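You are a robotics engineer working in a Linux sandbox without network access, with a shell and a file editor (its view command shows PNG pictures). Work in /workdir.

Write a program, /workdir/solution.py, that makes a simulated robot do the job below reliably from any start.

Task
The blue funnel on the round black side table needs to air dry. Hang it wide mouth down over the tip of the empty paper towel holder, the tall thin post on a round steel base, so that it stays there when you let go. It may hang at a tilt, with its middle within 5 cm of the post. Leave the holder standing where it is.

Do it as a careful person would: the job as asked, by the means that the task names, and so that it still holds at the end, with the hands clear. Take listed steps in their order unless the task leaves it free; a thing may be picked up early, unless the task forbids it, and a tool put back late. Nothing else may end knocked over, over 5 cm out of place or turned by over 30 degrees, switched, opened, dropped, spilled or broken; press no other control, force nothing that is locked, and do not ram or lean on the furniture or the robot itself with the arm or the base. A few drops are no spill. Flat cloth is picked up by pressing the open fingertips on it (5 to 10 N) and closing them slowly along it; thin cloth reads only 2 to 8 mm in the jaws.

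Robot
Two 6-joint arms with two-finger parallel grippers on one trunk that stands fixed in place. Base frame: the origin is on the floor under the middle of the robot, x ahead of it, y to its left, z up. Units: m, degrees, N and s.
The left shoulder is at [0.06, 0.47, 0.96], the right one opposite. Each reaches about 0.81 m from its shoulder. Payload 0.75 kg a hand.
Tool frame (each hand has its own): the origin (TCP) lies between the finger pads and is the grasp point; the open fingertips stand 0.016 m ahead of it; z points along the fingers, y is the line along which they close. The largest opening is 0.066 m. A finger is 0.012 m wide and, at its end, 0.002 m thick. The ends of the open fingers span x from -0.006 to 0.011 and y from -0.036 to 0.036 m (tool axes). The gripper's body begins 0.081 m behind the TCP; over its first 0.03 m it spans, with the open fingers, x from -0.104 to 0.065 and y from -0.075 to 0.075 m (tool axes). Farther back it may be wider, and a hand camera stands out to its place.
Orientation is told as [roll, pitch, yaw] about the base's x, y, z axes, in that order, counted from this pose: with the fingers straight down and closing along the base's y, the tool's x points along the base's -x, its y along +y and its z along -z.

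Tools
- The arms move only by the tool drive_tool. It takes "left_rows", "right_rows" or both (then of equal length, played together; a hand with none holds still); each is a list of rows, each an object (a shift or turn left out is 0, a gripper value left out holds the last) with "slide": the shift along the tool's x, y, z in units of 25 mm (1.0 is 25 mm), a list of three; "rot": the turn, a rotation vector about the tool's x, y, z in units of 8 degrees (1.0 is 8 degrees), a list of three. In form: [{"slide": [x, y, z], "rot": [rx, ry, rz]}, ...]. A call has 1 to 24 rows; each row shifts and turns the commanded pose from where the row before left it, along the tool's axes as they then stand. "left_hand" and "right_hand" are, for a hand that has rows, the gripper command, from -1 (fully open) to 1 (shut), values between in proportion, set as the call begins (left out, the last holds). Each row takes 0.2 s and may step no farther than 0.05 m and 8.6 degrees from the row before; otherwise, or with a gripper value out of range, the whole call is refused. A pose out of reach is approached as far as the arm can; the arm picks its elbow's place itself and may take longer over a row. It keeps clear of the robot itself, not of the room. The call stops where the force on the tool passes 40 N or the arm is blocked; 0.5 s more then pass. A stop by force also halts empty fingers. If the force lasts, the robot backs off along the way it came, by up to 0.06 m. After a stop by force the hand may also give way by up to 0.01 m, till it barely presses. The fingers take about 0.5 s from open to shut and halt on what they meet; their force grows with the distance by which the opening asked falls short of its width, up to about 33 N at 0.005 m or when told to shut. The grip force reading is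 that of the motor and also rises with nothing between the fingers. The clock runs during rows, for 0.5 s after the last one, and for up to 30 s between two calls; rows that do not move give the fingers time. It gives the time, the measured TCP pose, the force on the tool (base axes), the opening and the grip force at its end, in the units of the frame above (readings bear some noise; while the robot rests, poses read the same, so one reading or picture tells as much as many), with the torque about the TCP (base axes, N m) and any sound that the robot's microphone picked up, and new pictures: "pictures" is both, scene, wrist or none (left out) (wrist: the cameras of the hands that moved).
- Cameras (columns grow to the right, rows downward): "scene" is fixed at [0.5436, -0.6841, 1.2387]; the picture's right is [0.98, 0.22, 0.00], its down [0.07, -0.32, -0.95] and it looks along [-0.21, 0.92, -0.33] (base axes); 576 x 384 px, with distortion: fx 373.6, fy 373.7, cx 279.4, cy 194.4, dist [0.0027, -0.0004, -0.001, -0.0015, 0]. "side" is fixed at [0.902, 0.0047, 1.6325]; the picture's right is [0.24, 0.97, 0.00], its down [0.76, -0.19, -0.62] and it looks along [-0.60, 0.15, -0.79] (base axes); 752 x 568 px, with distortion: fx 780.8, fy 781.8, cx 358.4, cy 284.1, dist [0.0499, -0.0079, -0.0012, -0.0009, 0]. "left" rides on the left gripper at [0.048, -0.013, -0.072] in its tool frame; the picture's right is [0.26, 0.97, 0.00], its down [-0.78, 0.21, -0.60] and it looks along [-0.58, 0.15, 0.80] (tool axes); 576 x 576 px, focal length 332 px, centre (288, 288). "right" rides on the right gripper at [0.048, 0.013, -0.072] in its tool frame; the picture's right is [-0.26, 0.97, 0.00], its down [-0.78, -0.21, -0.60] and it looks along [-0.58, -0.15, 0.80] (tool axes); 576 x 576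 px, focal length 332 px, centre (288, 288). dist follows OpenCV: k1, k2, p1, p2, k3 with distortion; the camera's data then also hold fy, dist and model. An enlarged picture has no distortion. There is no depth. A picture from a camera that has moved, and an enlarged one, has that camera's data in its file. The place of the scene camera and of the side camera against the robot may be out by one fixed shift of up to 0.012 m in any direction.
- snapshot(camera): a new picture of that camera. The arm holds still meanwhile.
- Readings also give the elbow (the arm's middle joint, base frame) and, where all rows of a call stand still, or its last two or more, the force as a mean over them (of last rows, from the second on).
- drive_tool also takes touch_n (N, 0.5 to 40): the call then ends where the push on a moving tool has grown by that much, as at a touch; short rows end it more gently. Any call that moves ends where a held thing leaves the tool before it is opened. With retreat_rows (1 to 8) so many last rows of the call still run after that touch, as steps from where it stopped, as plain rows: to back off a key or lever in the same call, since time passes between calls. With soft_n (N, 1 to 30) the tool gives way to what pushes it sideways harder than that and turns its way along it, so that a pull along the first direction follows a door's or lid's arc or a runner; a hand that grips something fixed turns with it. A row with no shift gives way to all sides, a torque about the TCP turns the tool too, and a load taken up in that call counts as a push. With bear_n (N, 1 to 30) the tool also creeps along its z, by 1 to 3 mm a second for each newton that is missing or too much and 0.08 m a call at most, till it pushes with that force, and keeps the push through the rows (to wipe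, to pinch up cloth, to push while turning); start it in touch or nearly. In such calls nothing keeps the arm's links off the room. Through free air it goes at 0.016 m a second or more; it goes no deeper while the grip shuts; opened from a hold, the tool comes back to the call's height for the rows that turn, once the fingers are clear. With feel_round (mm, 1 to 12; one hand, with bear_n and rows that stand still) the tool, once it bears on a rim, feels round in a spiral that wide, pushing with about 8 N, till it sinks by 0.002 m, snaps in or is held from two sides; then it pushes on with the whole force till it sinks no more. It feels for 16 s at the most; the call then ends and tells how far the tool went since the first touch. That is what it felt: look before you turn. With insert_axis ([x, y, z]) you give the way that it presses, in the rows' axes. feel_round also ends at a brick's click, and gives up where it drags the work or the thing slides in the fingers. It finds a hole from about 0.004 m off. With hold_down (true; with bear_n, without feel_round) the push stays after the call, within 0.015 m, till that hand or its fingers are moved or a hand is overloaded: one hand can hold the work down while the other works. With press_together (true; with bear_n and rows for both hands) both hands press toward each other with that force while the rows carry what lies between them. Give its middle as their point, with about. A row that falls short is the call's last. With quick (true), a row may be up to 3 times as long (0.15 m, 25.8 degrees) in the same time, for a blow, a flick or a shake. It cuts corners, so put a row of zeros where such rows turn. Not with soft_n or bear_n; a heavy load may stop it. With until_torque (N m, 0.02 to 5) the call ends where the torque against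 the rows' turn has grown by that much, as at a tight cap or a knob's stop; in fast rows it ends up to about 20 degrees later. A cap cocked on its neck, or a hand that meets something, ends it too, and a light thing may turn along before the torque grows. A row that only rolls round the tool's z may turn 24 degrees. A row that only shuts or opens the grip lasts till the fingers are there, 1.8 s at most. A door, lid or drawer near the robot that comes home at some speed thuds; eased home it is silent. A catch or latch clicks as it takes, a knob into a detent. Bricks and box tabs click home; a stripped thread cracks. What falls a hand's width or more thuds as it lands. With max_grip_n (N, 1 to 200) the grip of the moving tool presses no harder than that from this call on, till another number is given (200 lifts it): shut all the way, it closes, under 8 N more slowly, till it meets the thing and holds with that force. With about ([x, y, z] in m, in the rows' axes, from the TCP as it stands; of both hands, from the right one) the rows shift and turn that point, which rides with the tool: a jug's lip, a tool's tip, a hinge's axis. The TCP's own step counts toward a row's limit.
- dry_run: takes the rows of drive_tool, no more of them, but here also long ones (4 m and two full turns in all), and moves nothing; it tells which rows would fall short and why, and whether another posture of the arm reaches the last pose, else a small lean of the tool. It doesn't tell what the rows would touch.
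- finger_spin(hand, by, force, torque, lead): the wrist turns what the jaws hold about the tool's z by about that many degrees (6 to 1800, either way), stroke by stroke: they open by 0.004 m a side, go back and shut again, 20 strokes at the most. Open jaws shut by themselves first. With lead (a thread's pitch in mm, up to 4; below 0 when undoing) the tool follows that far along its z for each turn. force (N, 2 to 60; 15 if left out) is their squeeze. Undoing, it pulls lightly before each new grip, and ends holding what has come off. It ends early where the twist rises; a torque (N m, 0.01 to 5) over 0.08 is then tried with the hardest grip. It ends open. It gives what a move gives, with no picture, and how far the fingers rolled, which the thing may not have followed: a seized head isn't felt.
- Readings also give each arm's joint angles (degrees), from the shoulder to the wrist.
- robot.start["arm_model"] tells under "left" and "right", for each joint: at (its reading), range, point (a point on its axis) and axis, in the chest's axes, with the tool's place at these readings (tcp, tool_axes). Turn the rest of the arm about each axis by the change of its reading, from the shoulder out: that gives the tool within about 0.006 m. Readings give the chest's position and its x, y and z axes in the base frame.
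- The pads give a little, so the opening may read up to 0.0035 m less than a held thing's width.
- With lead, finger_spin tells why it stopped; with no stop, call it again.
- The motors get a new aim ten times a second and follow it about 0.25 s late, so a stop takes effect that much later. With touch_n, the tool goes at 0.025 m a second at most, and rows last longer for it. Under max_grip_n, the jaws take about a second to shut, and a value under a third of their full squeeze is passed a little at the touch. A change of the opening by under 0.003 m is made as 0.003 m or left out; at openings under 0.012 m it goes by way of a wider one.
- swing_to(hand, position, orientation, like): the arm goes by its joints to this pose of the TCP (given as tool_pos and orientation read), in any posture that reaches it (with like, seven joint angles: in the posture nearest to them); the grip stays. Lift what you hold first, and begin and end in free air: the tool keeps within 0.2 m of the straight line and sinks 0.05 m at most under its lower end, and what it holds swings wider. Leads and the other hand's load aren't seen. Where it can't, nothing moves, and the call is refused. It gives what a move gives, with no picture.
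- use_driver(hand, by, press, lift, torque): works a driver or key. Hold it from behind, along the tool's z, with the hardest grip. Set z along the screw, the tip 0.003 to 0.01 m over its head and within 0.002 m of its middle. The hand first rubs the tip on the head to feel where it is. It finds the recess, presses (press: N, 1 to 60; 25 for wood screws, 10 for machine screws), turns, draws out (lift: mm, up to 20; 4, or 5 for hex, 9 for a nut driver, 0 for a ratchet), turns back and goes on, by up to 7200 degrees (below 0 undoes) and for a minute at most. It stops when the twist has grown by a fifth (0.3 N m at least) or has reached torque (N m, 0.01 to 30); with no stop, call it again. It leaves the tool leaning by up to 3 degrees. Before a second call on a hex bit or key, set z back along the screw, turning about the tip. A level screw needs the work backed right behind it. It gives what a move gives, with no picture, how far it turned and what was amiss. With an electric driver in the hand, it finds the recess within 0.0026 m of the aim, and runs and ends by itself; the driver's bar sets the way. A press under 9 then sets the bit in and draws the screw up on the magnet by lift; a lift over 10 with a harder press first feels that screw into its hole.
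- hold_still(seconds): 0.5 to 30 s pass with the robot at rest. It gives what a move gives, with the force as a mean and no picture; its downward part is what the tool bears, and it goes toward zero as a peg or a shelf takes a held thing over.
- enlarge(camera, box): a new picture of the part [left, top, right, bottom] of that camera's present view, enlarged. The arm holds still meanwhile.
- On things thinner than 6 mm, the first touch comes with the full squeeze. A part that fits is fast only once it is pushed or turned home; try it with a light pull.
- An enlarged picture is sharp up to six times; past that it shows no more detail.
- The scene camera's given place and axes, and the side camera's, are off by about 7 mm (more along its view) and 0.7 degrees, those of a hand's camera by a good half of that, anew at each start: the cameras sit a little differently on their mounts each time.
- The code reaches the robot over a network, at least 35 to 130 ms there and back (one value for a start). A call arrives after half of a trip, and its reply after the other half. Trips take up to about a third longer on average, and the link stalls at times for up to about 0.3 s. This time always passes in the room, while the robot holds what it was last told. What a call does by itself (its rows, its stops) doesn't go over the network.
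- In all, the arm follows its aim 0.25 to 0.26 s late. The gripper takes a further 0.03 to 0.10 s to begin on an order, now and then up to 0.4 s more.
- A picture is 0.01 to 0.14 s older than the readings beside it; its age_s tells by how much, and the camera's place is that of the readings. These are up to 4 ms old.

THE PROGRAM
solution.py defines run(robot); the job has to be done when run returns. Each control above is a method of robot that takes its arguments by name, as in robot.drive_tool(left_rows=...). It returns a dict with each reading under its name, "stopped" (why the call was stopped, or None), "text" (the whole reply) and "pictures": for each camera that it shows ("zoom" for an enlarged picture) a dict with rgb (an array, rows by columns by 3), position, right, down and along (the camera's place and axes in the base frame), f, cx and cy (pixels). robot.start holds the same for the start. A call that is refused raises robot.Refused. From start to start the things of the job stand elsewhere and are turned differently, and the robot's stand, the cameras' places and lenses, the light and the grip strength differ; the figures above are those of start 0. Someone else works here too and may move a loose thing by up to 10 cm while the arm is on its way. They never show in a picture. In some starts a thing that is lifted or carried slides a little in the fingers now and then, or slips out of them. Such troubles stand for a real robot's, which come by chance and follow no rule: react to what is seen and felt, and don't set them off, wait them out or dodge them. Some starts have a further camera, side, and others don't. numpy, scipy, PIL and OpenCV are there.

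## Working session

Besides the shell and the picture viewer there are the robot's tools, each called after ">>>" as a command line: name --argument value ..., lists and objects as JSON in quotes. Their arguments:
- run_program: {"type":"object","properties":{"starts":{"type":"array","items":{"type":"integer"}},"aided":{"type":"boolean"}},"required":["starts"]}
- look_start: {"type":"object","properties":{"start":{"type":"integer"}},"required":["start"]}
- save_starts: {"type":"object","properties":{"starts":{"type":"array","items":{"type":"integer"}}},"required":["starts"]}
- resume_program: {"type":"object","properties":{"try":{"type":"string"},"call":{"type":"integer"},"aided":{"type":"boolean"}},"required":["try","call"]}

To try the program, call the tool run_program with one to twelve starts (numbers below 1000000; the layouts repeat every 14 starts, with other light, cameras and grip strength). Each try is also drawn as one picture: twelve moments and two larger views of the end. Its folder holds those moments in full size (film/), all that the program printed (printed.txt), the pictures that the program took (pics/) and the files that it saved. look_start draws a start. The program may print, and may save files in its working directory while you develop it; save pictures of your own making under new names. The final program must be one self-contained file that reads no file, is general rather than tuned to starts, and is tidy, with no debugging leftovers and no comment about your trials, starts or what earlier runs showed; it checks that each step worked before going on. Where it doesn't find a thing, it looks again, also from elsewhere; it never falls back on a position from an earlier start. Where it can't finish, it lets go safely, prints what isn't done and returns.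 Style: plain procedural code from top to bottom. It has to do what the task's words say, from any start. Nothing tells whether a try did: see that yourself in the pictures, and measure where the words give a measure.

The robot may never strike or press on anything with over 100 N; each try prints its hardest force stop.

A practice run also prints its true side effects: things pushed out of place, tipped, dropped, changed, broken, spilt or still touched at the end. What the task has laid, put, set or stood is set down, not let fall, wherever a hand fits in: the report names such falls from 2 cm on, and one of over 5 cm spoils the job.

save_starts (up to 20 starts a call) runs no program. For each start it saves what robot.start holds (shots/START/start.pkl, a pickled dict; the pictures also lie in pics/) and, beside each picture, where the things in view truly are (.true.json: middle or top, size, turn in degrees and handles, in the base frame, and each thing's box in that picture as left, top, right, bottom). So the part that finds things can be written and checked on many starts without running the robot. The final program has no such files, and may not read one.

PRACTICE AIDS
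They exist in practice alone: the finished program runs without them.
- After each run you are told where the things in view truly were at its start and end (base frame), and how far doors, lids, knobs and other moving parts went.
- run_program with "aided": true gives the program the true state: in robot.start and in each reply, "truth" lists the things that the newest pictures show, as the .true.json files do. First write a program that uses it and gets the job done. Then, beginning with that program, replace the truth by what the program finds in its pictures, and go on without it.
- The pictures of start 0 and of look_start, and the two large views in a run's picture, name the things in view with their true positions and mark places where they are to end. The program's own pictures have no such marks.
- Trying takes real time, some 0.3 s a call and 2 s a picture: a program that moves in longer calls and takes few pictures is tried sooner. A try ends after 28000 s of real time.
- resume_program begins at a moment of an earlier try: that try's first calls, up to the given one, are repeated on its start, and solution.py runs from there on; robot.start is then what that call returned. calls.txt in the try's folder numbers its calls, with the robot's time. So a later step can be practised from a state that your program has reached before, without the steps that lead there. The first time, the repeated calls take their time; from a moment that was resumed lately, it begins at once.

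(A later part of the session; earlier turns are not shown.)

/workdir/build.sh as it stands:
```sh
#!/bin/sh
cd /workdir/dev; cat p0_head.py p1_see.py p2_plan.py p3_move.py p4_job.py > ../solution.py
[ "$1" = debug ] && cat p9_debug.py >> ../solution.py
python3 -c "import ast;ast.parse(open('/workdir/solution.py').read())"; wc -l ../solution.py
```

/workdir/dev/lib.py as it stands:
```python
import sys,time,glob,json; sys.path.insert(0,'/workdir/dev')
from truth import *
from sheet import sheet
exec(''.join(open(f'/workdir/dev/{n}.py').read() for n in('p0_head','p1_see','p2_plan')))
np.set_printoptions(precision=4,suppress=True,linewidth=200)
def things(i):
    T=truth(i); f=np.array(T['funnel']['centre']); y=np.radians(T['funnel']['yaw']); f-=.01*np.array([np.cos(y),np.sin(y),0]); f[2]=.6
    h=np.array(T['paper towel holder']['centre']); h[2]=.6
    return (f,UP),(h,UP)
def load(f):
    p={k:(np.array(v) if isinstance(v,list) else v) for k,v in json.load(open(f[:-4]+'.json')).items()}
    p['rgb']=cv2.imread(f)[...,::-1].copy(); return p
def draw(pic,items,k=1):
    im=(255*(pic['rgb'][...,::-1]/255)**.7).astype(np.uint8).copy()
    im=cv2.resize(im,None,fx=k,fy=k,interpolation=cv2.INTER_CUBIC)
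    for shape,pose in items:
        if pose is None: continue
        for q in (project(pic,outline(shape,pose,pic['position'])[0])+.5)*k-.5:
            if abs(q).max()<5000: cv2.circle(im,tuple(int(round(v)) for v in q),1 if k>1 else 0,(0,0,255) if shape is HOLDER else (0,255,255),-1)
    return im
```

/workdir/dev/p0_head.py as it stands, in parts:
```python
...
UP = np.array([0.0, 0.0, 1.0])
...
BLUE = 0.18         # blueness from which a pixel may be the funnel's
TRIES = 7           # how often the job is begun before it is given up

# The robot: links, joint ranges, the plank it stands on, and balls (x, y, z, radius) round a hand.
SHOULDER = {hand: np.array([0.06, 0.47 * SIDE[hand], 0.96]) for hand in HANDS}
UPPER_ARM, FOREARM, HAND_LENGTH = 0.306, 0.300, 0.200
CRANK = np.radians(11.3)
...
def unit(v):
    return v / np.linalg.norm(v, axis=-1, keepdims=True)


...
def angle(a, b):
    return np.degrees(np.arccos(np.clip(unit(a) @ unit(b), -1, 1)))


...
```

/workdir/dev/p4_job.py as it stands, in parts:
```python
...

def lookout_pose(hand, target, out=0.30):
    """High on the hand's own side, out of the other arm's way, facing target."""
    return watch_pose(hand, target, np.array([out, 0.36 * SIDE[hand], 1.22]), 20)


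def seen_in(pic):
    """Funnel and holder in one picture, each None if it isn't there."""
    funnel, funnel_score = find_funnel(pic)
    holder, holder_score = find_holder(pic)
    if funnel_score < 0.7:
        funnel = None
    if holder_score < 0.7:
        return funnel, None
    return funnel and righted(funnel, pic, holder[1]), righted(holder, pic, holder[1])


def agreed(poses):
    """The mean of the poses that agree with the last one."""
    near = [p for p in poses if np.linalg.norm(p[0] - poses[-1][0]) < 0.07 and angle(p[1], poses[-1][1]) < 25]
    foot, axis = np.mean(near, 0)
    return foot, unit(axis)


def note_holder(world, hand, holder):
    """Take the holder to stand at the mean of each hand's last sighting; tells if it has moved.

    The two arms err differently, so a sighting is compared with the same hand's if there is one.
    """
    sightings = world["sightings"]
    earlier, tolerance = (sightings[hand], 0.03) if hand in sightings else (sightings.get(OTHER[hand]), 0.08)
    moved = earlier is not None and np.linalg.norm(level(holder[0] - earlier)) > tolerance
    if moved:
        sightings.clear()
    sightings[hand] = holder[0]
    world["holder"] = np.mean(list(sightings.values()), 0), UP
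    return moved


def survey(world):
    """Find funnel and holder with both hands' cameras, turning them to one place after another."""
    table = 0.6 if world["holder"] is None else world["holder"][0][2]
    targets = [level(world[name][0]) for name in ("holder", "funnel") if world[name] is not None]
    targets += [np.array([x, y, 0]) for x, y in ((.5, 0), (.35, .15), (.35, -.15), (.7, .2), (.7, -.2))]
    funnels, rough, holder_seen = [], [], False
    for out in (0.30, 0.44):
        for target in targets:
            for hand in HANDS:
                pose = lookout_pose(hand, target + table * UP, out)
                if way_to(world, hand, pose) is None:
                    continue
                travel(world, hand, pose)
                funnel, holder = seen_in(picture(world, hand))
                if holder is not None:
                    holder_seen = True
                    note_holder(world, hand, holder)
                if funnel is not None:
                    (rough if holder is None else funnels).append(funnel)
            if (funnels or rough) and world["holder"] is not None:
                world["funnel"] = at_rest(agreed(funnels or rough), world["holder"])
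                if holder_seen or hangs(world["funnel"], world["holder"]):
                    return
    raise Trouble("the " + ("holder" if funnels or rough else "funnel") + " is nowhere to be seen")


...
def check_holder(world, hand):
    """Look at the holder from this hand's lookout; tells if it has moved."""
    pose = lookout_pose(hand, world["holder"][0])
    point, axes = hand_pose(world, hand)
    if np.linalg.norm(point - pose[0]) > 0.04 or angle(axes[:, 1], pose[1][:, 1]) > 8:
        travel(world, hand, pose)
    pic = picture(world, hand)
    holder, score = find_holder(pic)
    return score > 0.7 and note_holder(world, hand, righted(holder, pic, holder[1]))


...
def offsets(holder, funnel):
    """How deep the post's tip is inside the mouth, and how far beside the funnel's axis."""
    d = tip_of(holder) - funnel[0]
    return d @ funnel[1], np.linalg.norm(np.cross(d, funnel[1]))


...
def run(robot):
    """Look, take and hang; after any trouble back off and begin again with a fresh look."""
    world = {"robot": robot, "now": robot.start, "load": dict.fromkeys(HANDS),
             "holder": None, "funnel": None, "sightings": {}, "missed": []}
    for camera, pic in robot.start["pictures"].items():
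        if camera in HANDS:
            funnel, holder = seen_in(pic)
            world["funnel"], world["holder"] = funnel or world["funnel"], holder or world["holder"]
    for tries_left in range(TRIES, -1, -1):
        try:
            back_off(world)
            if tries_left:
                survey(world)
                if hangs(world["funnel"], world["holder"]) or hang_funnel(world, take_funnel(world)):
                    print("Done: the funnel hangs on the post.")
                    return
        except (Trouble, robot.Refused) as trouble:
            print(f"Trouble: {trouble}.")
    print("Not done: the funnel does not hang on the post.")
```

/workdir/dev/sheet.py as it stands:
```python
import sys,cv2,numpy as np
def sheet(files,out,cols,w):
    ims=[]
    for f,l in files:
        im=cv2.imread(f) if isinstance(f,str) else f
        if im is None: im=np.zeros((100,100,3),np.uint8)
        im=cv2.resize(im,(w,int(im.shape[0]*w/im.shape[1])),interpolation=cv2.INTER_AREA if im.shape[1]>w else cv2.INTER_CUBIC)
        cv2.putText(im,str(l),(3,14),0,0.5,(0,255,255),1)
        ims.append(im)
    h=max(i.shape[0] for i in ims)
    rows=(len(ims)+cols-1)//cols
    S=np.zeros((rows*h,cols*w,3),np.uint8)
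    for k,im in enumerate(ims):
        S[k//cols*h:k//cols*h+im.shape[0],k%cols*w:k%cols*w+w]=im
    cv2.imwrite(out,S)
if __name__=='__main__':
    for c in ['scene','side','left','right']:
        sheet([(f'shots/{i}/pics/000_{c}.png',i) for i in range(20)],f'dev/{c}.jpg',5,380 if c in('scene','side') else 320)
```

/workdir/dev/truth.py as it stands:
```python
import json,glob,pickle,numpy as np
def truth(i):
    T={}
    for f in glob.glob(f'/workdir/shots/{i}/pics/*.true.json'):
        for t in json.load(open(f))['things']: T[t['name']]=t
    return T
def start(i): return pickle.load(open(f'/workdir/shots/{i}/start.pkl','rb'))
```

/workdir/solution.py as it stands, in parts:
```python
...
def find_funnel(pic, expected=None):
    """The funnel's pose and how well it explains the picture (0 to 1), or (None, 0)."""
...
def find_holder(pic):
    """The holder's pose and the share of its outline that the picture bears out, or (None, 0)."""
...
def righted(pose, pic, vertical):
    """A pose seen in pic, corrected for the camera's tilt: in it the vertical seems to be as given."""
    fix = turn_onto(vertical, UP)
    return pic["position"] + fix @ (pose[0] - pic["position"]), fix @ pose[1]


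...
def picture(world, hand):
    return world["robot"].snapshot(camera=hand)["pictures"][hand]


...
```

```bash
cd /workdir && python3 - <<'EOF'
def edit(p,*pairs):
    s=open(p).read()
    for a,b in pairs:
        assert s.count(a)==1,a
        s=s.replace(a,b)
    open(p,'w').write(s)
s=open('dev/p4_job.py').read()
a=s.index('def seen_in('); b=s.index('def note_holder(')
s=s[:a]+'''def seen_in(pic):
    """Funnel and holder in one picture, each None if it isn't there, and how sure the funnel's pose is.

    The post shows the true vertical, so the funnel is placed more surely when both are in view.
    """
    funnel, sure = find_funnel(pic)
    holder, holder_score = find_holder(pic)
    if sure < 0.7:
        funnel = None
    if holder_score < 0.75:
        return funnel, None, sure
    return funnel and righted(funnel, pic, holder[1]), righted(holder, pic, holder[1]), sure + 0.2


def agreed(sightings):
    """Of several (sureness, pose), the mean of the surest and of those nearly as sure that agree with it."""
    surest, (foot, axis) = max(sightings, key=lambda sighting: sighting[0])
    near = [pose for sure, pose in sightings
            if sure > surest - 0.12 and np.linalg.norm(pose[0] - foot) < 0.07 and angle(pose[1], axis) < 25]
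    foot, axis = np.mean(near, 0)
    return foot, unit(axis)


'''+s[b:]
open('dev/p4_job.py','w').write(s)
edit('dev/p4_job.py',
('def lookout_pose(hand, target, out=0.30):','def lookout_pose(hand, target, out=LOOKOUTS[0]):'),
('''def survey(world):
    """Find funnel and holder with both hands' cameras, turning them to one place after another."""''',
'''def survey(world, lookouts):
    """Find funnel and holder with both hands' cameras, turned from each lookout to one place after another."""'''),
('''    funnels, rough, holder_seen = [], [], False
    for out in (0.30, 0.44):''','''    funnels, holder_seen = [], False
    for out in lookouts:'''),
('funnel, holder = seen_in(picture(world, hand))','funnel, holder, sure = seen_in(picture(world, hand))'),
('(rough if holder is None else funnels).append(funnel)','funnels.append((sure, funnel))'),
('if (funnels or rough) and world','if funnels and world'),
('agreed(funnels or rough)','agreed(funnels)'),
('"holder" if funnels or rough else','"holder" if funnels else'),
('return score > 0.7 and note_holder','return score > 0.75 and note_holder'),
('funnel, holder = seen_in(pic)','funnel, holder, _ = seen_in(pic)'),
('''    for tries_left in range(TRIES, -1, -1):''','''    for tries in range(TRIES + 1):'''),
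('''            if tries_left:
                survey(world)''','''            if tries < TRIES:
                survey(world, np.roll(LOOKOUTS, tries // 2))'''))
edit('dev/p0_head.py',
('''TRIES = 7           # how often the job is begun before it is given up
''','''TRIES = 7           # how often the job is begun before it is given up
LOOKOUTS = .30, .44  # how far ahead of the robot the cameras are held to search the table
'''))
s=open('dev/p0_head.py').read()
import re
a=s.index('GRIP = '); b=s.index('\n\n# The robot')
L=[l.split('#',1) for l in s[a:b].split('\n')]
s=s[:a]+'\n'.join(f"{c.strip().replace('.30, .44','0.30, 0.44'):<23}#{t}" for c,t in L)+s[b:]
open('dev/p0_head.py','w').write(s)
EOF
./build.sh; sed -n 15,32p solution.py; cat > dev/p8_test.py <<'EOF'

_survey=survey
def survey(world,lookouts): return _survey(world,np.roll(lookouts,1))
EOF
cat dev/p8_test.py dev/p9_debug.py >> solution.py
```

```text
1078 ../solution.py
SIDE = {"left": 1.0, "right": -1.0}

# The things, as (radius, height) along their profiles.
FUNNEL = np.array([[0, 0], [.0575, 0], [.0575, .0056], [.0084, .0714], [.0063, .125], [0, .125]])
HOLDER = np.array([[0, 0], [.073, 0], [.073, .015], [.007, .020], [.007, .313], [.0177, .313],
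                   [.0177, .349], [.014, .353], [0, .353]])
POST = HOLDER[-1, 1]
GRIP = 0.092           # height of the grip on the spout above the funnel's mouth
SEAT = 0.060           # depth to which the post's tip enters a hanging funnel
APPROACH = 0.070       # from how far the fingers go straight at the spout
LIFT = 0.055           # how far the funnel is first lifted straight up
HOVER = 0.060          # height over the post's tip to which the funnel's mouth is carried
UPRIGHT = 14           # degrees of lean that a standing thing may seem to have through the cameras' errors
BLUE = 0.18            # blueness from which a pixel may be the funnel's
TRIES = 7              # how often the job is begun before it is given up
LOOKOUTS = 0.30, 0.44  # how far ahead of the robot the cameras are held to search the table

# The robot: links, joint ranges, the plank it stands on, and balls (x, y, z, radius) round a hand.
```

>>> run_program --starts '[28,29,30,31,33,34,35,36,37,39,26,27]' --aided true

```text
start 28: the program ran to its end; ended at 68 s after 68 calls; force stops 0; side effects: none; picture: runs/021_start28/film.png
truly, at the start (base frame, m): funnel middle [0.357, -0.023, 0.662], turned -159.0 degrees; paper towel holder middle [0.625, 0.167, 0.776], turned -107.0 degrees
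truly, at the end (base frame, m): funnel middle [0.615, 0.161, 0.955], turned -145.0 degrees; paper towel holder middle [0.625, 0.167, 0.776], turned -107.0 degrees
Done: the funnel hangs on the post.

start 29: the program ran to its end; ended at 61 s after 58 calls; force stops 0; side effects: none; picture: runs/021_start29/film.png
truly, at the start (base frame, m): funnel middle [0.376, -0.079, 0.662], turned -97.0 degrees; paper towel holder middle [0.539, 0.143, 0.776], turned -71.0 degrees
truly, at the end (base frame, m): funnel middle [0.542, 0.134, 0.956], turned -73.0 degrees; paper towel holder middle [0.539, 0.143, 0.776], turned -71.0 degrees
Done: the funnel hangs on the post.

start 30: the program ran to its end; ended at 71 s after 60 calls; force stops 0; side effects: none; picture: runs/021_start30/film.png
truly, at the start (base frame, m): funnel middle [0.309, 0.195, 0.662], turned -143.0 degrees; paper towel holder middle [0.55, 0.071, 0.776], turned 59.0 degrees
truly, at the end (base frame, m): funnel middle [0.549, 0.061, 0.956], turned -91.0 degrees; paper towel holder middle [0.55, 0.071, 0.776], turned 59.0 degrees
Done: the funnel hangs on the post.

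start 31: the program ran to its end; ended at 91 s after 74 calls; force stops 0; side effects: none; picture: runs/021_start31/film.png
truly, at the start (base frame, m): funnel middle [0.263, 0.192, 0.662], turned 33.0 degrees; paper towel holder middle [0.487, 0.152, 0.776], turned -156.0 degrees
truly, at the end (base frame, m): funnel middle [0.482, 0.161, 0.956], turned 120.0 degrees; paper towel holder middle [0.487, 0.152, 0.776], turned -156.0 degrees
Trouble: the funnel isn't where the hand can take it as planned. | Done: the funnel hangs on the post.

start 33: the program ran to its end; ended at 57 s after 59 calls; force stops 0; side effects: none; picture: runs/021_start33/film.png
truly, at the start (base frame, m): funnel middle [0.368, 0.067, 0.662], turned 132.0 degrees; paper towel holder middle [0.599, -0.026, 0.776], turned 88.0 degrees
truly, at the end (base frame, m): funnel middle [0.595, -0.018, 0.956], turned 106.0 degrees; paper towel holder middle [0.599, -0.026, 0.776], turned 88.0 degrees
Done: the funnel hangs on the post.

start 34: the program ran to its end; ended at 61 s after 57 calls; force stops 0; side effects: none; picture: runs/021_start34/film.png
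truly, at the start (base frame, m): funnel middle [0.41, -0.19, 0.662], turned 1.0 degrees; paper towel holder middle [0.338, 0.002, 0.776], turned 149.0 degrees
truly, at the end (base frame, m): funnel middle [0.347, 0.003, 0.956], turned 8.0 degrees; paper towel holder middle [0.338, 0.002, 0.776], turned 149.0 degrees
Done: the funnel hangs on the post.

start 35: the program ran to its end; ended at 69 s after 58 calls; force stops 0; side effects: none; picture: runs/021_start35/film.png
truly, at the start (base frame, m): funnel middle [0.311, 0.21, 0.662], turned 93.0 degrees; paper towel holder middle [0.487, -0.056, 0.776], turned -151.0 degrees
truly, at the end (base frame, m): funnel middle [0.48, -0.047, 0.955], turned 130.0 degrees; paper towel holder middle [0.487, -0.056, 0.776], turned -151.0 degrees
Done: the funnel hangs on the post.

start 36: the program ran to its end; ended at 70 s after 66 calls; force stops 0; side effects: none; picture: runs/021_start36/film.png
truly, at the start (base frame, m): funnel middle [0.364, 0.073, 0.662], turned -148.0 degrees; paper towel holder middle [0.699, 0.1, 0.776], turned -161.0 degrees
truly, at the end (base frame, m): funnel middle [0.694, 0.093, 0.956], turned -114.0 degrees; paper towel holder middle [0.699, 0.1, 0.776], turned -161.0 degrees
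Done: the funnel hangs on the post.

start 37: the program ran to its end; ended at 58 s after 59 calls; force stops 0; side effects: none; picture: runs/021_start37/film.png
truly, at the start (base frame, m): funnel middle [0.559, -0.21, 0.662], turned 31.0 degrees; paper towel holder middle [0.546, 0.003, 0.776], turned 8.0 degrees
truly, at the end (base frame, m): funnel middle [0.552, 0.011, 0.956], turned 49.0 degrees; paper towel holder middle [0.546, 0.003, 0.776], turned 8.0 degrees
Done: the funnel hangs on the post.

start 39: the program ran to its end; ended at 62 s after 61 calls; force stops 0; side effects: none; picture: runs/021_start39/film.png
truly, at the start (base frame, m): funnel middle [0.614, -0.151, 0.662], turned 48.0 degrees; paper towel holder middle [0.532, 0.082, 0.776], turned 146.0 degrees
truly, at the end (base frame, m): funnel middle [0.532, 0.09, 0.957], turned 72.0 degrees; paper towel holder middle [0.532, 0.082, 0.776], turned 146.0 degrees
Done: the funnel hangs on the post.

start 26: the program ran to its end; ended at 62 s after 62 calls; force stops 0; side effects: none; picture: runs/021_start26/film.png
truly, at the start (base frame, m): funnel middle [0.618, -0.214, 0.662], turned 168.0 degrees; paper towel holder middle [0.461, 0.1, 0.776], turned -156.0 degrees
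truly, at the end (base frame, m): funnel middle [0.451, 0.096, 0.956], turned -162.0 degrees; paper towel holder middle [0.461, 0.1, 0.776], turned -156.0 degrees
Done: the funnel hangs on the post.

start 27: the program ran to its end; ended at 66 s after 61 calls; force stops 0; side effects: none; picture: runs/021_start27/film.png
truly, at the start (base frame, m): funnel middle [0.599, -0.24, 0.662], turned 73.0 degrees; paper towel holder middle [0.425, 0.024, 0.776], turned 102.0 degrees
truly, at the end (base frame, m): funnel middle [0.423, 0.034, 0.956], turned 105.0 degrees; paper towel holder middle [0.425, 0.024, 0.776], turned 102.0 degrees
Done: the funnel hangs on the post.
```

```bash
cd /workdir && ./build.sh && md5sum solution.py && grep -c -E "log.txt|_wrap|_survey" solution.py; sed -n '/^def seen_in/,/^def at_rest/p' solution.py; sed -n '/^def run/,$p' solution.py
```

```text
1078 ../solution.py
550158f70fe0f996f12c8d242e025f80  solution.py
0
def seen_in(pic):
    """Funnel and holder in one picture, each None if it isn't there, and how sure the funnel's pose is.

    The post shows the true vertical, so the funnel is placed more surely when both are in view.
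    """
    funnel, sure = find_funnel(pic)
    holder, holder_score = find_holder(pic)
    if sure < 0.7:
        funnel = None
    if holder_score < 0.75:
        return funnel, None, sure
    return funnel and righted(funnel, pic, holder[1]), righted(holder, pic, holder[1]), sure + 0.2


def agreed(sightings):
    """Of several (sureness, pose), the mean of the surest and of those nearly as sure that agree with it."""
    surest, (foot, axis) = max(sightings, key=lambda sighting: sighting[0])
    near = [pose for sure, pose in sightings
            if sure > surest - 0.12 and np.linalg.norm(pose[0] - foot) < 0.07 and angle(pose[1], axis) < 25]
    foot, axis = np.mean(near, 0)
    return foot, unit(axis)


def note_holder(world, hand, holder):
    """Take the holder to stand at the mean of each hand's last sighting; tells if it has moved.

    The two arms err differently, so a sighting is compared with the same hand's if there is one.
    """
    sightings = world["sightings"]
    earlier, tolerance = (sightings[hand], 0.03) if hand in sightings else (sightings.get(OTHER[hand]), 0.08)
    moved = earlier is not None and np.linalg.norm(level(holder[0] - earlier)) > tolerance
    if moved:
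        sightings.clear()
    sightings[hand] = holder[0]
    world["holder"] = np.mean(list(sightings.values()), 0), UP
    return moved


def survey(world, lookouts):
    """Find funnel and holder with both hands' cameras, turned from each lookout to one place after another."""
    table = 0.6 if world["holder"] is None else world["holder"][0][2]
    targets = [level(world[name][0]) for name in ("holder", "funnel") if world[name] is not None]
    targets += [np.array([x, y, 0]) for x, y in ((.5, 0), (.35, .15), (.35, -.15), (.7, .2), (.7, -.2))]
    funnels, holder_seen = [], False
    for out in lookouts:
        for target in targets:
            for hand in HANDS:
                pose = lookout_pose(hand, target + table * UP, out)
                if way_to(world, hand, pose) is None:
                    continue
                travel(world, hand, pose)
                funnel, holder, sure = seen_in(picture(world, hand))
                if holder is not None:
                    holder_seen = True
                    note_holder(world, hand, holder)
                if funnel is not None:
                    funnels.append((sure, funnel))
            if funnels and world["holder"] is not None:
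                world["funnel"] = at_rest(agreed(funnels), world["holder"])
                if holder_seen or hangs(world["funnel"], world["holder"]):
                    return
    raise Trouble("the " + ("holder" if funnels else "funnel") + " is nowhere to be seen")


def at_rest(funnel, holder):
def run(robot):
    """Look, take and hang; after any trouble back off and begin again with a fresh look."""
    world = {"robot": robot, "now": robot.start, "load": dict.fromkeys(HANDS),
             "holder": None, "funnel": None, "sightings": {}, "missed": []}
    for camera, pic in robot.start["pictures"].items():
        if camera in HANDS:
            funnel, holder, _ = seen_in(pic)
            world["funnel"], world["holder"] = funnel or world["funnel"], holder or world["holder"]
    for tries in range(TRIES + 1):
        try:
            back_off(world)
            if tries < TRIES:
                survey(world, np.roll(LOOKOUTS, tries // 2))
                if hangs(world["funnel"], world["holder"]) or hang_funnel(world, take_funnel(world)):
                    print("Done: the funnel hangs on the post.")
                    return
        except (Trouble, robot.Refused) as trouble:
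            print(f"Trouble: {trouble}.")
    print("Not done: the funnel does not hang on the post.")
```

>>> run_program --starts '[99,100,101,102,103,104,105,106,107,108,109,110]'

```text
start 99: the program ran to its end; ended at 57 s after 54 calls; force stops 0; side effects: none; picture: runs/022_start99/film.png
truly, at the start (base frame, m): funnel middle [0.376, -0.079, 0.662], turned -97.0 degrees; paper towel holder middle [0.539, 0.143, 0.776], turned -72.0 degrees
truly, at the end (base frame, m): funnel middle [0.54, 0.134, 0.957], turned -77.0 degrees; paper towel holder middle [0.539, 0.143, 0.776], turned -72.0 degrees
Done: the funnel hangs on the post.

start 100: the program ran to its end; ended at 62 s after 57 calls; force stops 0; side effects: none; picture: runs/022_start100/film.png
truly, at the start (base frame, m): funnel middle [0.309, 0.195, 0.662], turned -143.0 degrees; paper towel holder middle [0.55, 0.071, 0.776], turned 59.0 degrees
truly, at the end (base frame, m): funnel middle [0.551, 0.06, 0.955], turned -87.0 degrees; paper towel holder middle [0.55, 0.071, 0.776], turned 59.0 degrees
Done: the funnel hangs on the post.

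start 101: the program ran to its end; ended at 67 s after 54 calls; force stops 0; side effects: none; picture: runs/022_start101/film.png
truly, at the start (base frame, m): funnel middle [0.263, 0.192, 0.662], turned 33.0 degrees; paper towel holder middle [0.487, 0.152, 0.776], turned -156.0 degrees
truly, at the end (base frame, m): funnel middle [0.479, 0.161, 0.955], turned 126.0 degrees; paper towel holder middle [0.487, 0.152, 0.776], turned -156.0 degrees
Done: the funnel hangs on the post.

start 102: the program ran to its end; ended at 61 s after 55 calls; force stops 0; side effects: none; picture: runs/022_start102/film.png
truly, at the start (base frame, m): funnel middle [0.398, 0.186, 0.662], turned 112.0 degrees; paper towel holder middle [0.565, 0.012, 0.776], turned 38.0 degrees
truly, at the end (base frame, m): funnel middle [0.559, 0.02, 0.956], turned 124.0 degrees; paper towel holder middle [0.565, 0.012, 0.776], turned 38.0 degrees
Done: the funnel hangs on the post.

start 103: the program ran to its end; ended at 62 s after 53 calls; force stops 0; side effects: none; picture: runs/022_start103/film.png
truly, at the start (base frame, m): funnel middle [0.368, 0.067, 0.662], turned 132.0 degrees; paper towel holder middle [0.599, -0.026, 0.776], turned 88.0 degrees
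truly, at the end (base frame, m): funnel middle [0.588, -0.02, 0.954], turned 154.0 degrees; paper towel holder middle [0.599, -0.026, 0.776], turned 88.0 degrees
Done: the funnel hangs on the post.

start 104: the program ran to its end; ended at 55 s after 51 calls; force stops 0; side effects: none; picture: runs/022_start104/film.png
truly, at the start (base frame, m): funnel middle [0.41, -0.19, 0.662], turned 1.0 degrees; paper towel holder middle [0.338, 0.002, 0.776], turned 149.0 degrees
truly, at the end (base frame, m): funnel middle [0.347, 0.006, 0.956], turned 24.0 degrees; paper towel holder middle [0.338, 0.002, 0.776], turned 149.0 degrees
Done: the funnel hangs on the post.

start 105: the program ran to its end; ended at 61 s after 57 calls; force stops 0; side effects: none; picture: runs/022_start105/film.png
truly, at the start (base frame, m): funnel middle [0.311, 0.21, 0.662], turned 93.0 degrees; paper towel holder middle [0.487, -0.056, 0.776], turned -151.0 degrees
truly, at the end (base frame, m): funnel middle [0.48, -0.047, 0.955], turned 135.0 degrees; paper towel holder middle [0.487, -0.056, 0.776], turned -151.0 degrees
Done: the funnel hangs on the post.

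start 106: the program ran to its end; ended at 79 s after 80 calls; force stops 0; side effects: none; picture: runs/022_start106/film.png
truly, at the start (base frame, m): funnel middle [0.364, 0.073, 0.662], turned -148.0 degrees; paper towel holder middle [0.699, 0.1, 0.776], turned -161.0 degrees
truly, at the end (base frame, m): funnel middle [0.693, 0.092, 0.956], turned -117.0 degrees; paper towel holder middle [0.699, 0.1, 0.776], turned -161.0 degrees
Looking again from elsewhere: the funnel can't be lined up with the post.
Done: the funnel hangs on the post.

start 107: the program ran to its end; ended at 57 s after 51 calls; force stops 0; side effects: none; picture: runs/022_start107/film.png
truly, at the start (base frame, m): funnel middle [0.559, -0.21, 0.662], turned 31.0 degrees; paper towel holder middle [0.546, 0.003, 0.776], turned 8.0 degrees
truly, at the end (base frame, m): funnel middle [0.553, 0.01, 0.956], turned 48.0 degrees; paper towel holder middle [0.546, 0.003, 0.776], turned 8.0 degrees
Done: the funnel hangs on the post.

start 108: the program ran to its end; ended at 56 s after 52 calls; force stops 0; side effects: none; picture: runs/022_start108/film.png
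truly, at the start (base frame, m): funnel middle [0.437, 0.215, 0.662], turned 180.0 degrees; paper towel holder middle [0.565, -0.006, 0.776], turned -46.0 degrees
truly, at the end (base frame, m): funnel middle [0.554, -0.005, 0.955], turned 169.0 degrees; paper towel holder middle [0.565, -0.006, 0.776], turned -46.0 degrees
Done: the funnel hangs on the post.

start 109: the program ran to its end; ended at 58 s after 53 calls; force stops 0; side effects: none; picture: runs/022_start109/film.png
truly, at the start (base frame, m): funnel middle [0.614, -0.151, 0.662], turned 48.0 degrees; paper towel holder middle [0.532, 0.082, 0.776], turned 146.0 degrees
truly, at the end (base frame, m): funnel middle [0.534, 0.089, 0.957], turned 72.0 degrees; paper towel holder middle [0.532, 0.082, 0.776], turned 146.0 degrees
Done: the funnel hangs on the post.

start 110: the program ran to its end; ended at 107 s after 89 calls; force stops 0; side effects: none; picture: runs/022_start110/film.png
truly, at the start (base frame, m): funnel middle [0.618, -0.214, 0.662], turned 168.0 degrees; paper towel holder middle [0.461, 0.1, 0.776], turned -156.0 degrees
truly, at the end (base frame, m): funnel middle [0.451, 0.096, 0.955], turned -158.0 degrees; paper towel holder middle [0.461, 0.1, 0.776], turned -156.0 degrees
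Trouble: the funnel slipped out of the fingers.
Trouble: the funnel isn't where the hand can take it as planned.
Done: the funnel hangs on the post.
```

>>> run_program --starts '[111,112,5123,18240,73519,120077,250006,333335,481516,650321,808081,999331]'

```text
start 111: the program ran to its end; ended at 59 s after 57 calls; force stops 0; side effects: none; picture: runs/023_start111/film.png
truly, at the start (base frame, m): funnel middle [0.599, -0.24, 0.662], turned 73.0 degrees; paper towel holder middle [0.425, 0.024, 0.776], turned 102.0 degrees
truly, at the end (base frame, m): funnel middle [0.425, 0.033, 0.956], turned 98.0 degrees; paper towel holder middle [0.425, 0.024, 0.776], turned 102.0 degrees
Done: the funnel hangs on the post.

start 112: the program ran to its end; ended at 58 s after 53 calls; force stops 0; side effects: none; picture: runs/023_start112/film.png
truly, at the start (base frame, m): funnel middle [0.357, -0.023, 0.662], turned -159.0 degrees; paper towel holder middle [0.625, 0.167, 0.776], turned -107.0 degrees
truly, at the end (base frame, m): funnel middle [0.621, 0.159, 0.956], turned -116.0 degrees; paper towel holder middle [0.625, 0.167, 0.776], turned -107.0 degrees
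Done: the funnel hangs on the post.

start 5123: the program ran to its end; ended at 82 s after 71 calls; force stops 0; side effects: none; picture: runs/023_start5123/film.png
truly, at the start (base frame, m): funnel middle [0.599, -0.24, 0.662], turned 73.0 degrees; paper towel holder middle [0.425, 0.024, 0.776], turned 102.0 degrees
truly, at the end (base frame, m): funnel middle [0.423, 0.034, 0.956], turned 102.0 degrees; paper towel holder middle [0.425, 0.024, 0.776], turned 102.0 degrees
Trouble: the funnel isn't where the hand can take it as planned.
Done: the funnel hangs on the post.

start 18240: the program ran to its end; ended at 55 s after 51 calls; force stops 0; side effects: none; picture: runs/023_start18240/film.png
truly, at the start (base frame, m): funnel middle [0.618, -0.214, 0.662], turned 168.0 degrees; paper towel holder middle [0.461, 0.1, 0.776], turned -156.0 degrees
truly, at the end (base frame, m): funnel middle [0.451, 0.097, 0.956], turned -165.0 degrees; paper towel holder middle [0.461, 0.1, 0.776], turned -156.0 degrees
Done: the funnel hangs on the post.

start 73519: the program ran to its end; ended at 67 s after 54 calls; force stops 0; side effects: none; picture: runs/023_start73519/film.png
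truly, at the start (base frame, m): funnel middle [0.368, 0.067, 0.662], turned 132.0 degrees; paper towel holder middle [0.599, -0.026, 0.776], turned 88.0 degrees
truly, at the end (base frame, m): funnel middle [0.588, -0.02, 0.955], turned 155.0 degrees; paper towel holder middle [0.599, -0.026, 0.776], turned 88.0 degrees
Done: the funnel hangs on the post.

start 120077: the program ran to its end; ended at 124 s after 109 calls; force stops 0; side effects: none; picture: runs/023_start120077/film.png
truly, at the start (base frame, m): funnel middle [0.599, -0.24, 0.662], turned 73.0 degrees; paper towel holder middle [0.425, 0.024, 0.776], turned 102.0 degrees
truly, at the end (base frame, m): funnel middle [0.416, 0.031, 0.956], turned 113.0 degrees; paper towel holder middle [0.42, 0.022, 0.776], turned 98.0 degrees
Trouble: the funnel isn't where it was.
Trouble: the funnel slipped out of the fingers.
Done: the funnel hangs on the post.

start 250006: the program ran to its end; ended at 76 s after 66 calls; force stops 0; side effects: none; picture: runs/023_start250006/film.png
truly, at the start (base frame, m): funnel middle [0.364, 0.073, 0.662], turned -148.0 degrees; paper towel holder middle [0.699, 0.1, 0.776], turned -161.0 degrees
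truly, at the end (base frame, m): funnel middle [0.69, 0.093, 0.955], turned -129.0 degrees; paper towel holder middle [0.699, 0.1, 0.776], turned -161.0 degrees
Trouble: the funnel isn't where the hand can take it as planned.
Done: the funnel hangs on the post.

start 333335: the program ran to its end; ended at 65 s after 55 calls; force stops 0; side effects: none; picture: runs/023_start333335/film.png
truly, at the start (base frame, m): funnel middle [0.559, -0.21, 0.662], turned 32.0 degrees; paper towel holder middle [0.546, 0.003, 0.776], turned 8.0 degrees
truly, at the end (base frame, m): funnel middle [0.552, 0.011, 0.956], turned 49.0 degrees; paper towel holder middle [0.546, 0.003, 0.776], turned 8.0 degrees
Done: the funnel hangs on the post.

start 481516: the program ran to its end; ended at 58 s after 56 calls; force stops 0; side effects: none; picture: runs/023_start481516/film.png
truly, at the start (base frame, m): funnel middle [0.357, -0.023, 0.662], turned -159.0 degrees; paper towel holder middle [0.625, 0.167, 0.776], turned -107.0 degrees
truly, at the end (base frame, m): funnel middle [0.618, 0.159, 0.956], turned -130.0 degrees; paper towel holder middle [0.625, 0.167, 0.776], turned -107.0 degrees
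Done: the funnel hangs on the post.

start 650321: the program ran to its end; ended at 67 s after 54 calls; force stops 0; side effects: none; picture: runs/023_start650321/film.png
truly, at the start (base frame, m): funnel middle [0.311, 0.21, 0.662], turned 93.0 degrees; paper towel holder middle [0.487, -0.056, 0.776], turned -151.0 degrees
truly, at the end (base frame, m): funnel middle [0.48, -0.048, 0.955], turned 134.0 degrees; paper towel holder middle [0.487, -0.056, 0.776], turned -151.0 degrees
Done: the funnel hangs on the post.

start 808081: the program ran to its end; ended at 56 s after 50 calls; force stops 0; side effects: none; picture: runs/023_start808081/film.png
truly, at the start (base frame, m): funnel middle [0.376, -0.079, 0.662], turned -97.0 degrees; paper towel holder middle [0.539, 0.143, 0.776], turned -71.0 degrees
truly, at the end (base frame, m): funnel middle [0.542, 0.133, 0.956], turned -72.0 degrees; paper towel holder middle [0.539, 0.143, 0.776], turned -71.0 degrees
Done: the funnel hangs on the post.

start 999331: the program ran to its end; ended at 61 s after 55 calls; force stops 0; side effects: none; picture: runs/023_start999331/film.png
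truly, at the start (base frame, m): funnel middle [0.614, -0.152, 0.662], turned 48.0 degrees; paper towel holder middle [0.532, 0.082, 0.776], turned 146.0 degrees
truly, at the end (base frame, m): funnel middle [0.534, 0.09, 0.957], turned 68.0 degrees; paper towel holder middle [0.532, 0.082, 0.776], turned 146.0 degrees
Done: the funnel hangs on the post.
```

View /workdir/runs/023_start120077/film.png

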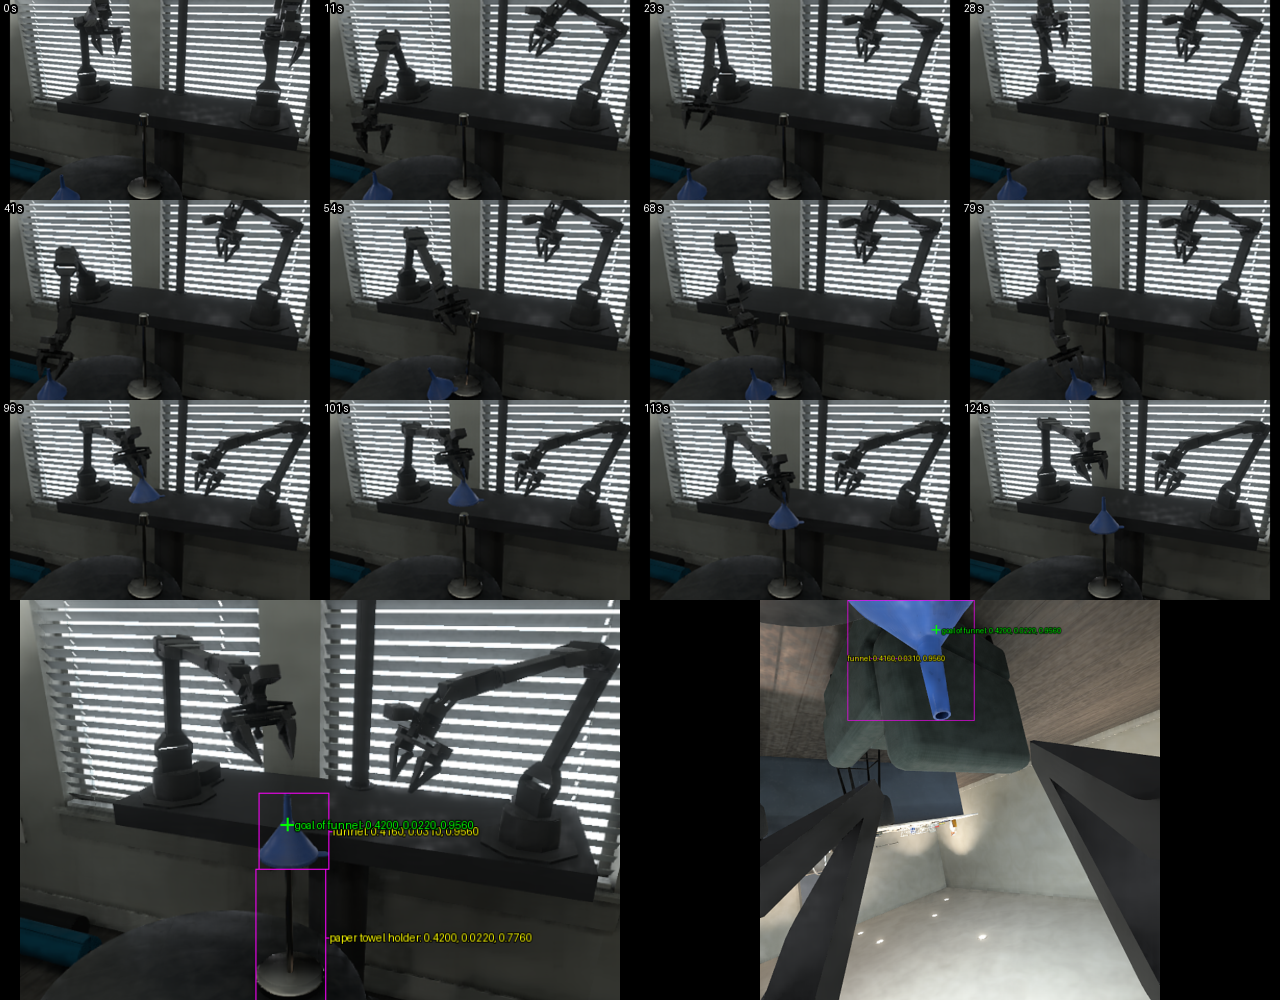

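```bash
cd /workdir/dev && export OMP_NUM_THREADS=1 && cat > t_replay.py <<'EOF'
from lib import *
exec(open('p3_move.py').read()+open('p4_job.py').read())
r=sys.argv[1]
for f in sorted(glob.glob(f'../runs/{r}/pics/*.png')):
    if 'left' in f or 'right' in f:
        p=load(f); fu,s=find_funnel(p); h,hs=find_holder(p)
        t=f"{f[-14:]} cam {p['position'].round(3)} F "+('-' if fu is None else f'{fu[0].round(3)} tilt {angle(fu[1],UP):.0f} s {s:.2f}')
        if hs>.6:
            t+=f' | H {righted(h,p,h[1])[0].round(3)} {hs:.2f}'
            if s>.5 and fu[0][2]>.8: t+=f' depth,beside {np.round(offsets(h,fu),3)}'
        print(t)
EOF
python3 t_replay.py 023_start120077; python3 t_replay.py 022_start106 | tail -22
```

```text
s/000_left.png cam [0.252 0.458 1.232] F -
/000_right.png cam [ 0.253 -0.175  1.224] F [ 0.637 -0.3    0.627] tilt 6 s 0.98 | H [0.434 0.028 0.593] 0.72
s/002_left.png cam [0.205 0.305 1.219] F [ 0.608 -0.258  0.613] tilt 5 s 0.73 | H [0.415 0.013 0.598] 0.89
/005_right.png cam [ 0.285 -0.275  1.216] F [ 0.628 -0.306  0.613] tilt 6 s 0.97 | H [ 0.412 -0.015  0.557] 0.73
s/006_left.png cam [0.205 0.305 1.219] F [ 0.612 -0.257  0.611] tilt 5 s 0.73 | H [0.415 0.016 0.598] 0.88
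/008_right.png cam [ 0.476 -0.315  0.851] F [ 0.593 -0.256  0.596] tilt 4 s 0.97
s/009_left.png cam [0.205 0.305 1.219] F [ 0.602 -0.297  0.608] tilt 4 s 0.88 | H [0.416 0.015 0.598] 0.90
/012_right.png cam [ 0.458 -0.284  0.833] F [ 0.585 -0.331  0.606] tilt 4 s 0.85
s/013_left.png cam [0.205 0.305 1.219] F [ 0.594 -0.342  0.602] tilt 5 s 0.97 | H [0.416 0.015 0.598] 0.91
/015_right.png cam [ 0.447 -0.336  0.824] F [ 0.578 -0.329  0.601] tilt 4 s 0.96
s/016_left.png cam [0.204 0.305 1.219] F [ 0.594 -0.342  0.602] tilt 5 s 0.97 | H [0.416 0.015 0.598] 0.90
/019_right.png cam [ 0.447 -0.352  0.764] F [ 0.708 -0.252  0.54 ] tilt 7 s 0.22
s/024_left.png cam [0.217 0.328 1.222] F [ 0.574 -0.342  0.605] tilt 3 s 0.87 | H [0.413 0.013 0.598] 0.87
/026_right.png cam [ 0.216 -0.326  1.217] F [ 0.612 -0.379  0.62 ] tilt 5 s 0.95 | H [0.437 0.028 0.6  ] 0.90
s/027_left.png cam [0.218 0.329 1.224] F [ 0.573 -0.34   0.608] tilt 3 s 0.86 | H [0.412 0.013 0.598] 0.92
/030_right.png cam [ 0.437 -0.352  0.852] F [ 0.576 -0.33   0.599] tilt 4 s 0.98
s/031_left.png cam [0.218 0.329 1.224] F [ 0.574 -0.344  0.605] tilt 3 s 0.86 | H [0.413 0.011 0.598] 0.91
/034_right.png cam [ 0.438 -0.352  0.745] F [ 0.571 -0.3    0.596] tilt 2 s 0.97
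/037_right.png cam [ 0.433 -0.32   0.741] F [ 0.574 -0.3    0.597] tilt 2 s 0.89
/039_right.png cam [ 0.461 -0.314  0.726] F [ 0.573 -0.303  0.598] tilt 3 s 0.98
/041_right.png cam [ 0.479 -0.314  0.709] F [ 0.571 -0.306  0.598] tilt 4 s 0.98
/044_right.png cam [ 0.49  -0.313  0.7  ] F [ 0.568 -0.307  0.599] tilt 5 s 0.98
/048_right.png cam [ 0.487 -0.316  0.739] F [ 0.568 -0.313  0.634] tilt 3 s 0.93
s/056_left.png cam [0.355 0.351 1.22 ] F [ 0.494 -0.066  0.608] tilt 10 s 0.85 | H [0.406 0.015 0.597] 0.84
/059_right.png cam [ 0.356 -0.352  1.218] F [ 0.498 -0.122  0.594] tilt 8 s 0.97 | H [0.425 0.031 0.601] 0.86
s/061_left.png cam [0.224 0.321 1.22 ] F [ 0.588 -0.177  0.452] tilt 4 s 0.32 | H [0.407 0.01  0.597] 0.92
/064_right.png cam [ 0.419 -0.169  0.856] F [ 0.489 -0.074  0.607] tilt 7 s 0.98
s/065_left.png cam [0.223 0.322 1.22 ] F [ 0.606 -0.199  0.412] tilt 13 s 0.44 | H [0.406 0.013 0.598] 0.88
/067_right.png cam [ 0.424 -0.194  0.838] F [ 0.485 -0.073  0.605] tilt 8 s 0.97
s/068_left.png cam [0.223 0.322 1.22 ] F [ 0.617 -0.209  0.402] tilt 4 s 0.31 | H [0.407 0.012 0.598] 0.88
/070_right.png cam [ 0.396 -0.183  0.752] F [ 0.47  -0.055  0.602] tilt 9 s 0.95
/074_right.png cam [ 0.384 -0.163  0.748] F [ 0.473 -0.055  0.603] tilt 9 s 0.88
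/077_right.png cam [ 0.402 -0.141  0.734] F [ 0.475 -0.056  0.604] tilt 9 s 0.96
/079_right.png cam [ 0.412 -0.13   0.716] F [ 0.474 -0.058  0.605] tilt 9 s 0.94
/082_right.png cam [ 0.421 -0.119  0.708] F [ 0.474 -0.06   0.606] tilt 10 s 0.96
/086_right.png cam [ 0.417 -0.121  0.743] F [ 0.468 -0.065  0.639] tilt 10 s 0.96
/090_right.png cam [ 0.354 -0.036  1.107] F [0.418 0.021 1.008] tilt 4 s 0.98
s/093_left.png cam [0.175 0.249 1.056] F [0.402 0.006 1.023] tilt 9 s 0.71 | H [0.406 0.004 0.6  ] 0.90 depth,beside [-0.059  0.01 ]
s/096_left.png cam [0.175 0.249 1.056] F [0.402 0.007 1.023] tilt 9 s 0.70 | H [0.406 0.005 0.599] 0.90 depth,beside [-0.059  0.01 ]
s/102_left.png cam [0.174 0.249 1.055] F [0.404 0.003 0.993] tilt 3 s 0.75 | H [0.406 0.004 0.6  ] 0.89 depth,beside [-0.03   0.007]
s/107_left.png cam [0.174 0.249 1.055] F [0.41  0.004 0.995] tilt 4 s 0.73 | H [0.406 0.004 0.601] 0.90 depth,beside [-0.031  0.002]
s/113_left.png cam [0.174 0.25  1.055] F [0.411 0.007 0.96 ] tilt 4 s 0.74 | H [0.381 0.029 0.55 ] 0.61 depth,beside [-0.015  0.02 ]
s/117_left.png cam [0.174 0.25  1.055] F [0.413 0.007 0.927] tilt 4 s 0.79 | H [0.409 0.002 0.605] 0.93 depth,beside [0.038 0.005]
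s/120_left.png cam [0.174 0.25  1.055] F [0.415 0.007 0.91 ] tilt 4 s 0.74 | H [0.409 0.001 0.605] 0.94 depth,beside [0.054 0.005]
s/127_left.png cam [0.174 0.25  1.056] F [0.416 0.006 0.906] tilt 5 s 0.89 | H [0.41  0.001 0.606] 0.94 depth,beside [0.059 0.005]
s/019_left.png cam [0.303 0.171 0.735] F [0.364 0.06  0.607] tilt 2 s 0.96
s/022_left.png cam [0.314 0.15  0.719] F [0.363 0.062 0.606] tilt 2 s 1.00
s/024_left.png cam [0.318 0.14  0.708] F [0.362 0.065 0.606] tilt 1 s 1.00
s/029_left.png cam [0.316 0.141 0.75 ] F [0.361 0.067 0.647] tilt 1 s 0.97
s/033_left.png cam [0.578 0.147 1.108] F [0.657 0.114 1.018] tilt 4 s 0.84
/036_right.png cam [ 0.409 -0.09   1.05 ] F [0.646 0.131 1.02 ] tilt 6 s 0.73 | H [0.682 0.111 0.597] 0.88 depth,beside [-0.06  0.04]
/039_right.png cam [ 0.409 -0.089  1.05 ] F [0.646 0.131 1.02 ] tilt 5 s 0.73 | H [0.683 0.112 0.598] 0.87 depth,beside [-0.06   0.041]
/041_right.png cam [ 0.409 -0.089  1.05 ] F [0.645 0.13  1.02 ] tilt 6 s 0.68 | H [0.684 0.113 0.598] 0.89 depth,beside [-0.06   0.042]
/043_right.png cam [ 0.41  -0.089  1.05 ] F [0.647 0.131 1.02 ] tilt 6 s 0.67 | H [0.684 0.113 0.598] 0.90 depth,beside [-0.061  0.041]
/045_right.png cam [ 0.41  -0.089  1.05 ] F [0.646 0.131 1.02 ] tilt 6 s 0.68 | H [0.683 0.112 0.598] 0.89 depth,beside [-0.06  0.04]
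/048_right.png cam [ 0.41  -0.089  1.049] F [0.646 0.13  1.02 ] tilt 6 s 0.72 | H [0.682 0.111 0.597] 0.90 depth,beside [-0.06  0.04]
/050_right.png cam [ 0.41  -0.088  1.049] F [0.646 0.13  1.02 ] tilt 6 s 0.68 | H [0.683 0.112 0.598] 0.89 depth,beside [-0.06  0.04]
/052_right.png cam [ 0.41  -0.088  1.049] F [0.647 0.131 1.02 ] tilt 6 s 0.65 | H [0.683 0.112 0.598] 0.88 depth,beside [-0.06  0.04]
/054_right.png cam [ 0.41  -0.088  1.049] F [0.648 0.132 1.02 ] tilt 6 s 0.66 | H [0.683 0.112 0.598] 0.89 depth,beside [-0.06   0.039]
s/059_left.png cam [0.594 0.141 1.07 ] F [0.682 0.105 0.989] tilt 9 s 0.88
/061_right.png cam [ 0.491 -0.171  1.05 ] F [0.673 0.117 0.985] tilt 11 s 0.63 | H [0.683 0.104 0.597] 0.87 depth,beside [-0.028  0.014]
/065_right.png cam [ 0.491 -0.17   1.05 ] F [0.673 0.116 0.985] tilt 11 s 0.64 | H [0.683 0.104 0.597] 0.90 depth,beside [-0.028  0.014]
/069_right.png cam [ 0.492 -0.17   1.05 ] F [0.685 0.111 0.995] tilt 11 s 0.58 | H [0.683 0.105 0.597] 0.86 depth,beside [-0.036  0.003]
/075_right.png cam [ 0.492 -0.17   1.05 ] F [0.689 0.106 0.94 ] tilt 10 s 0.61 | H [0.675 0.094 0.581] 0.82 depth,beside [0.014 0.012]
/079_right.png cam [ 0.492 -0.17   1.05 ] F [0.697 0.103 0.92 ] tilt 10 s 0.66 | H [0.687 0.109 0.606] 0.94 depth,beside [0.044 0.001]
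/084_right.png cam [ 0.492 -0.17   1.05 ] F [0.696 0.1   0.903] tilt 10 s 0.68 | H [0.689 0.112 0.615] 0.86 depth,beside [0.064 0.005]
/092_right.png cam [ 0.492 -0.17   1.048] F [0.697 0.104 0.9  ] tilt 9 s 0.89 | H [0.685 0.109 0.607] 0.87 depth,beside [0.065 0.002]
```

```bash
cd /workdir && ls runs/023_start120077/film; sed -n 36,52p runs/023_start120077/calls.txt; cat runs/023_start120077/printed.txt; cat runs/023_start120077/pics/048_right.json; ls runs/023_start120077/pics | sed -n 40,60p
```

```text
00_0s.png
01_11s.png
02_23s.png
03_28s.png
04_41s.png
05_54s.png
06_68s.png
07_79s.png
08_96s.png
09_101s.png
10_113s.png
11_124s.png
36 40.8 s drive_tool
37 40.9 s snapshot
38 42.3 s drive_tool
39 43.7 s drive_tool
40 45.3 s drive_tool
41 45.3 s snapshot
42 48.7 s drive_tool
43 52.3 s drive_tool
44 54.1 s drive_tool
45 56.9 s drive_tool
46 58.5 s drive_tool
47 58.5 s snapshot
48 62.0 s drive_tool
49 62.1 s snapshot
50 64.0 s drive_tool
51 64.1 s snapshot
52 68.0 s drive_tool
Trouble: the funnel isn't where it was.
Trouble: the funnel slipped out of the fingers.
Done: the funnel hangs on the post.
{"position": [0.4867, -0.3156, 0.7394], "right": [-0.0989, 0.9802, 0.1716], "down": [0.1228, -0.1591, 0.9796], "along": [0.9875, 0.1179, -0.1047], "f": 331.7, "cx": 288.0, "cy": 288.0, "age_s": 0.079}034_right.png
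037_right.json
037_right.png
039_right.json
039_right.png
041_right.json
041_right.png
044_right.json
044_right.png
048_right.json
048_right.png
056_left.json
056_left.png
059_right.json
059_right.png
061_left.json
061_left.png
064_right.json
064_right.png
065_left.json
065_left.png
```

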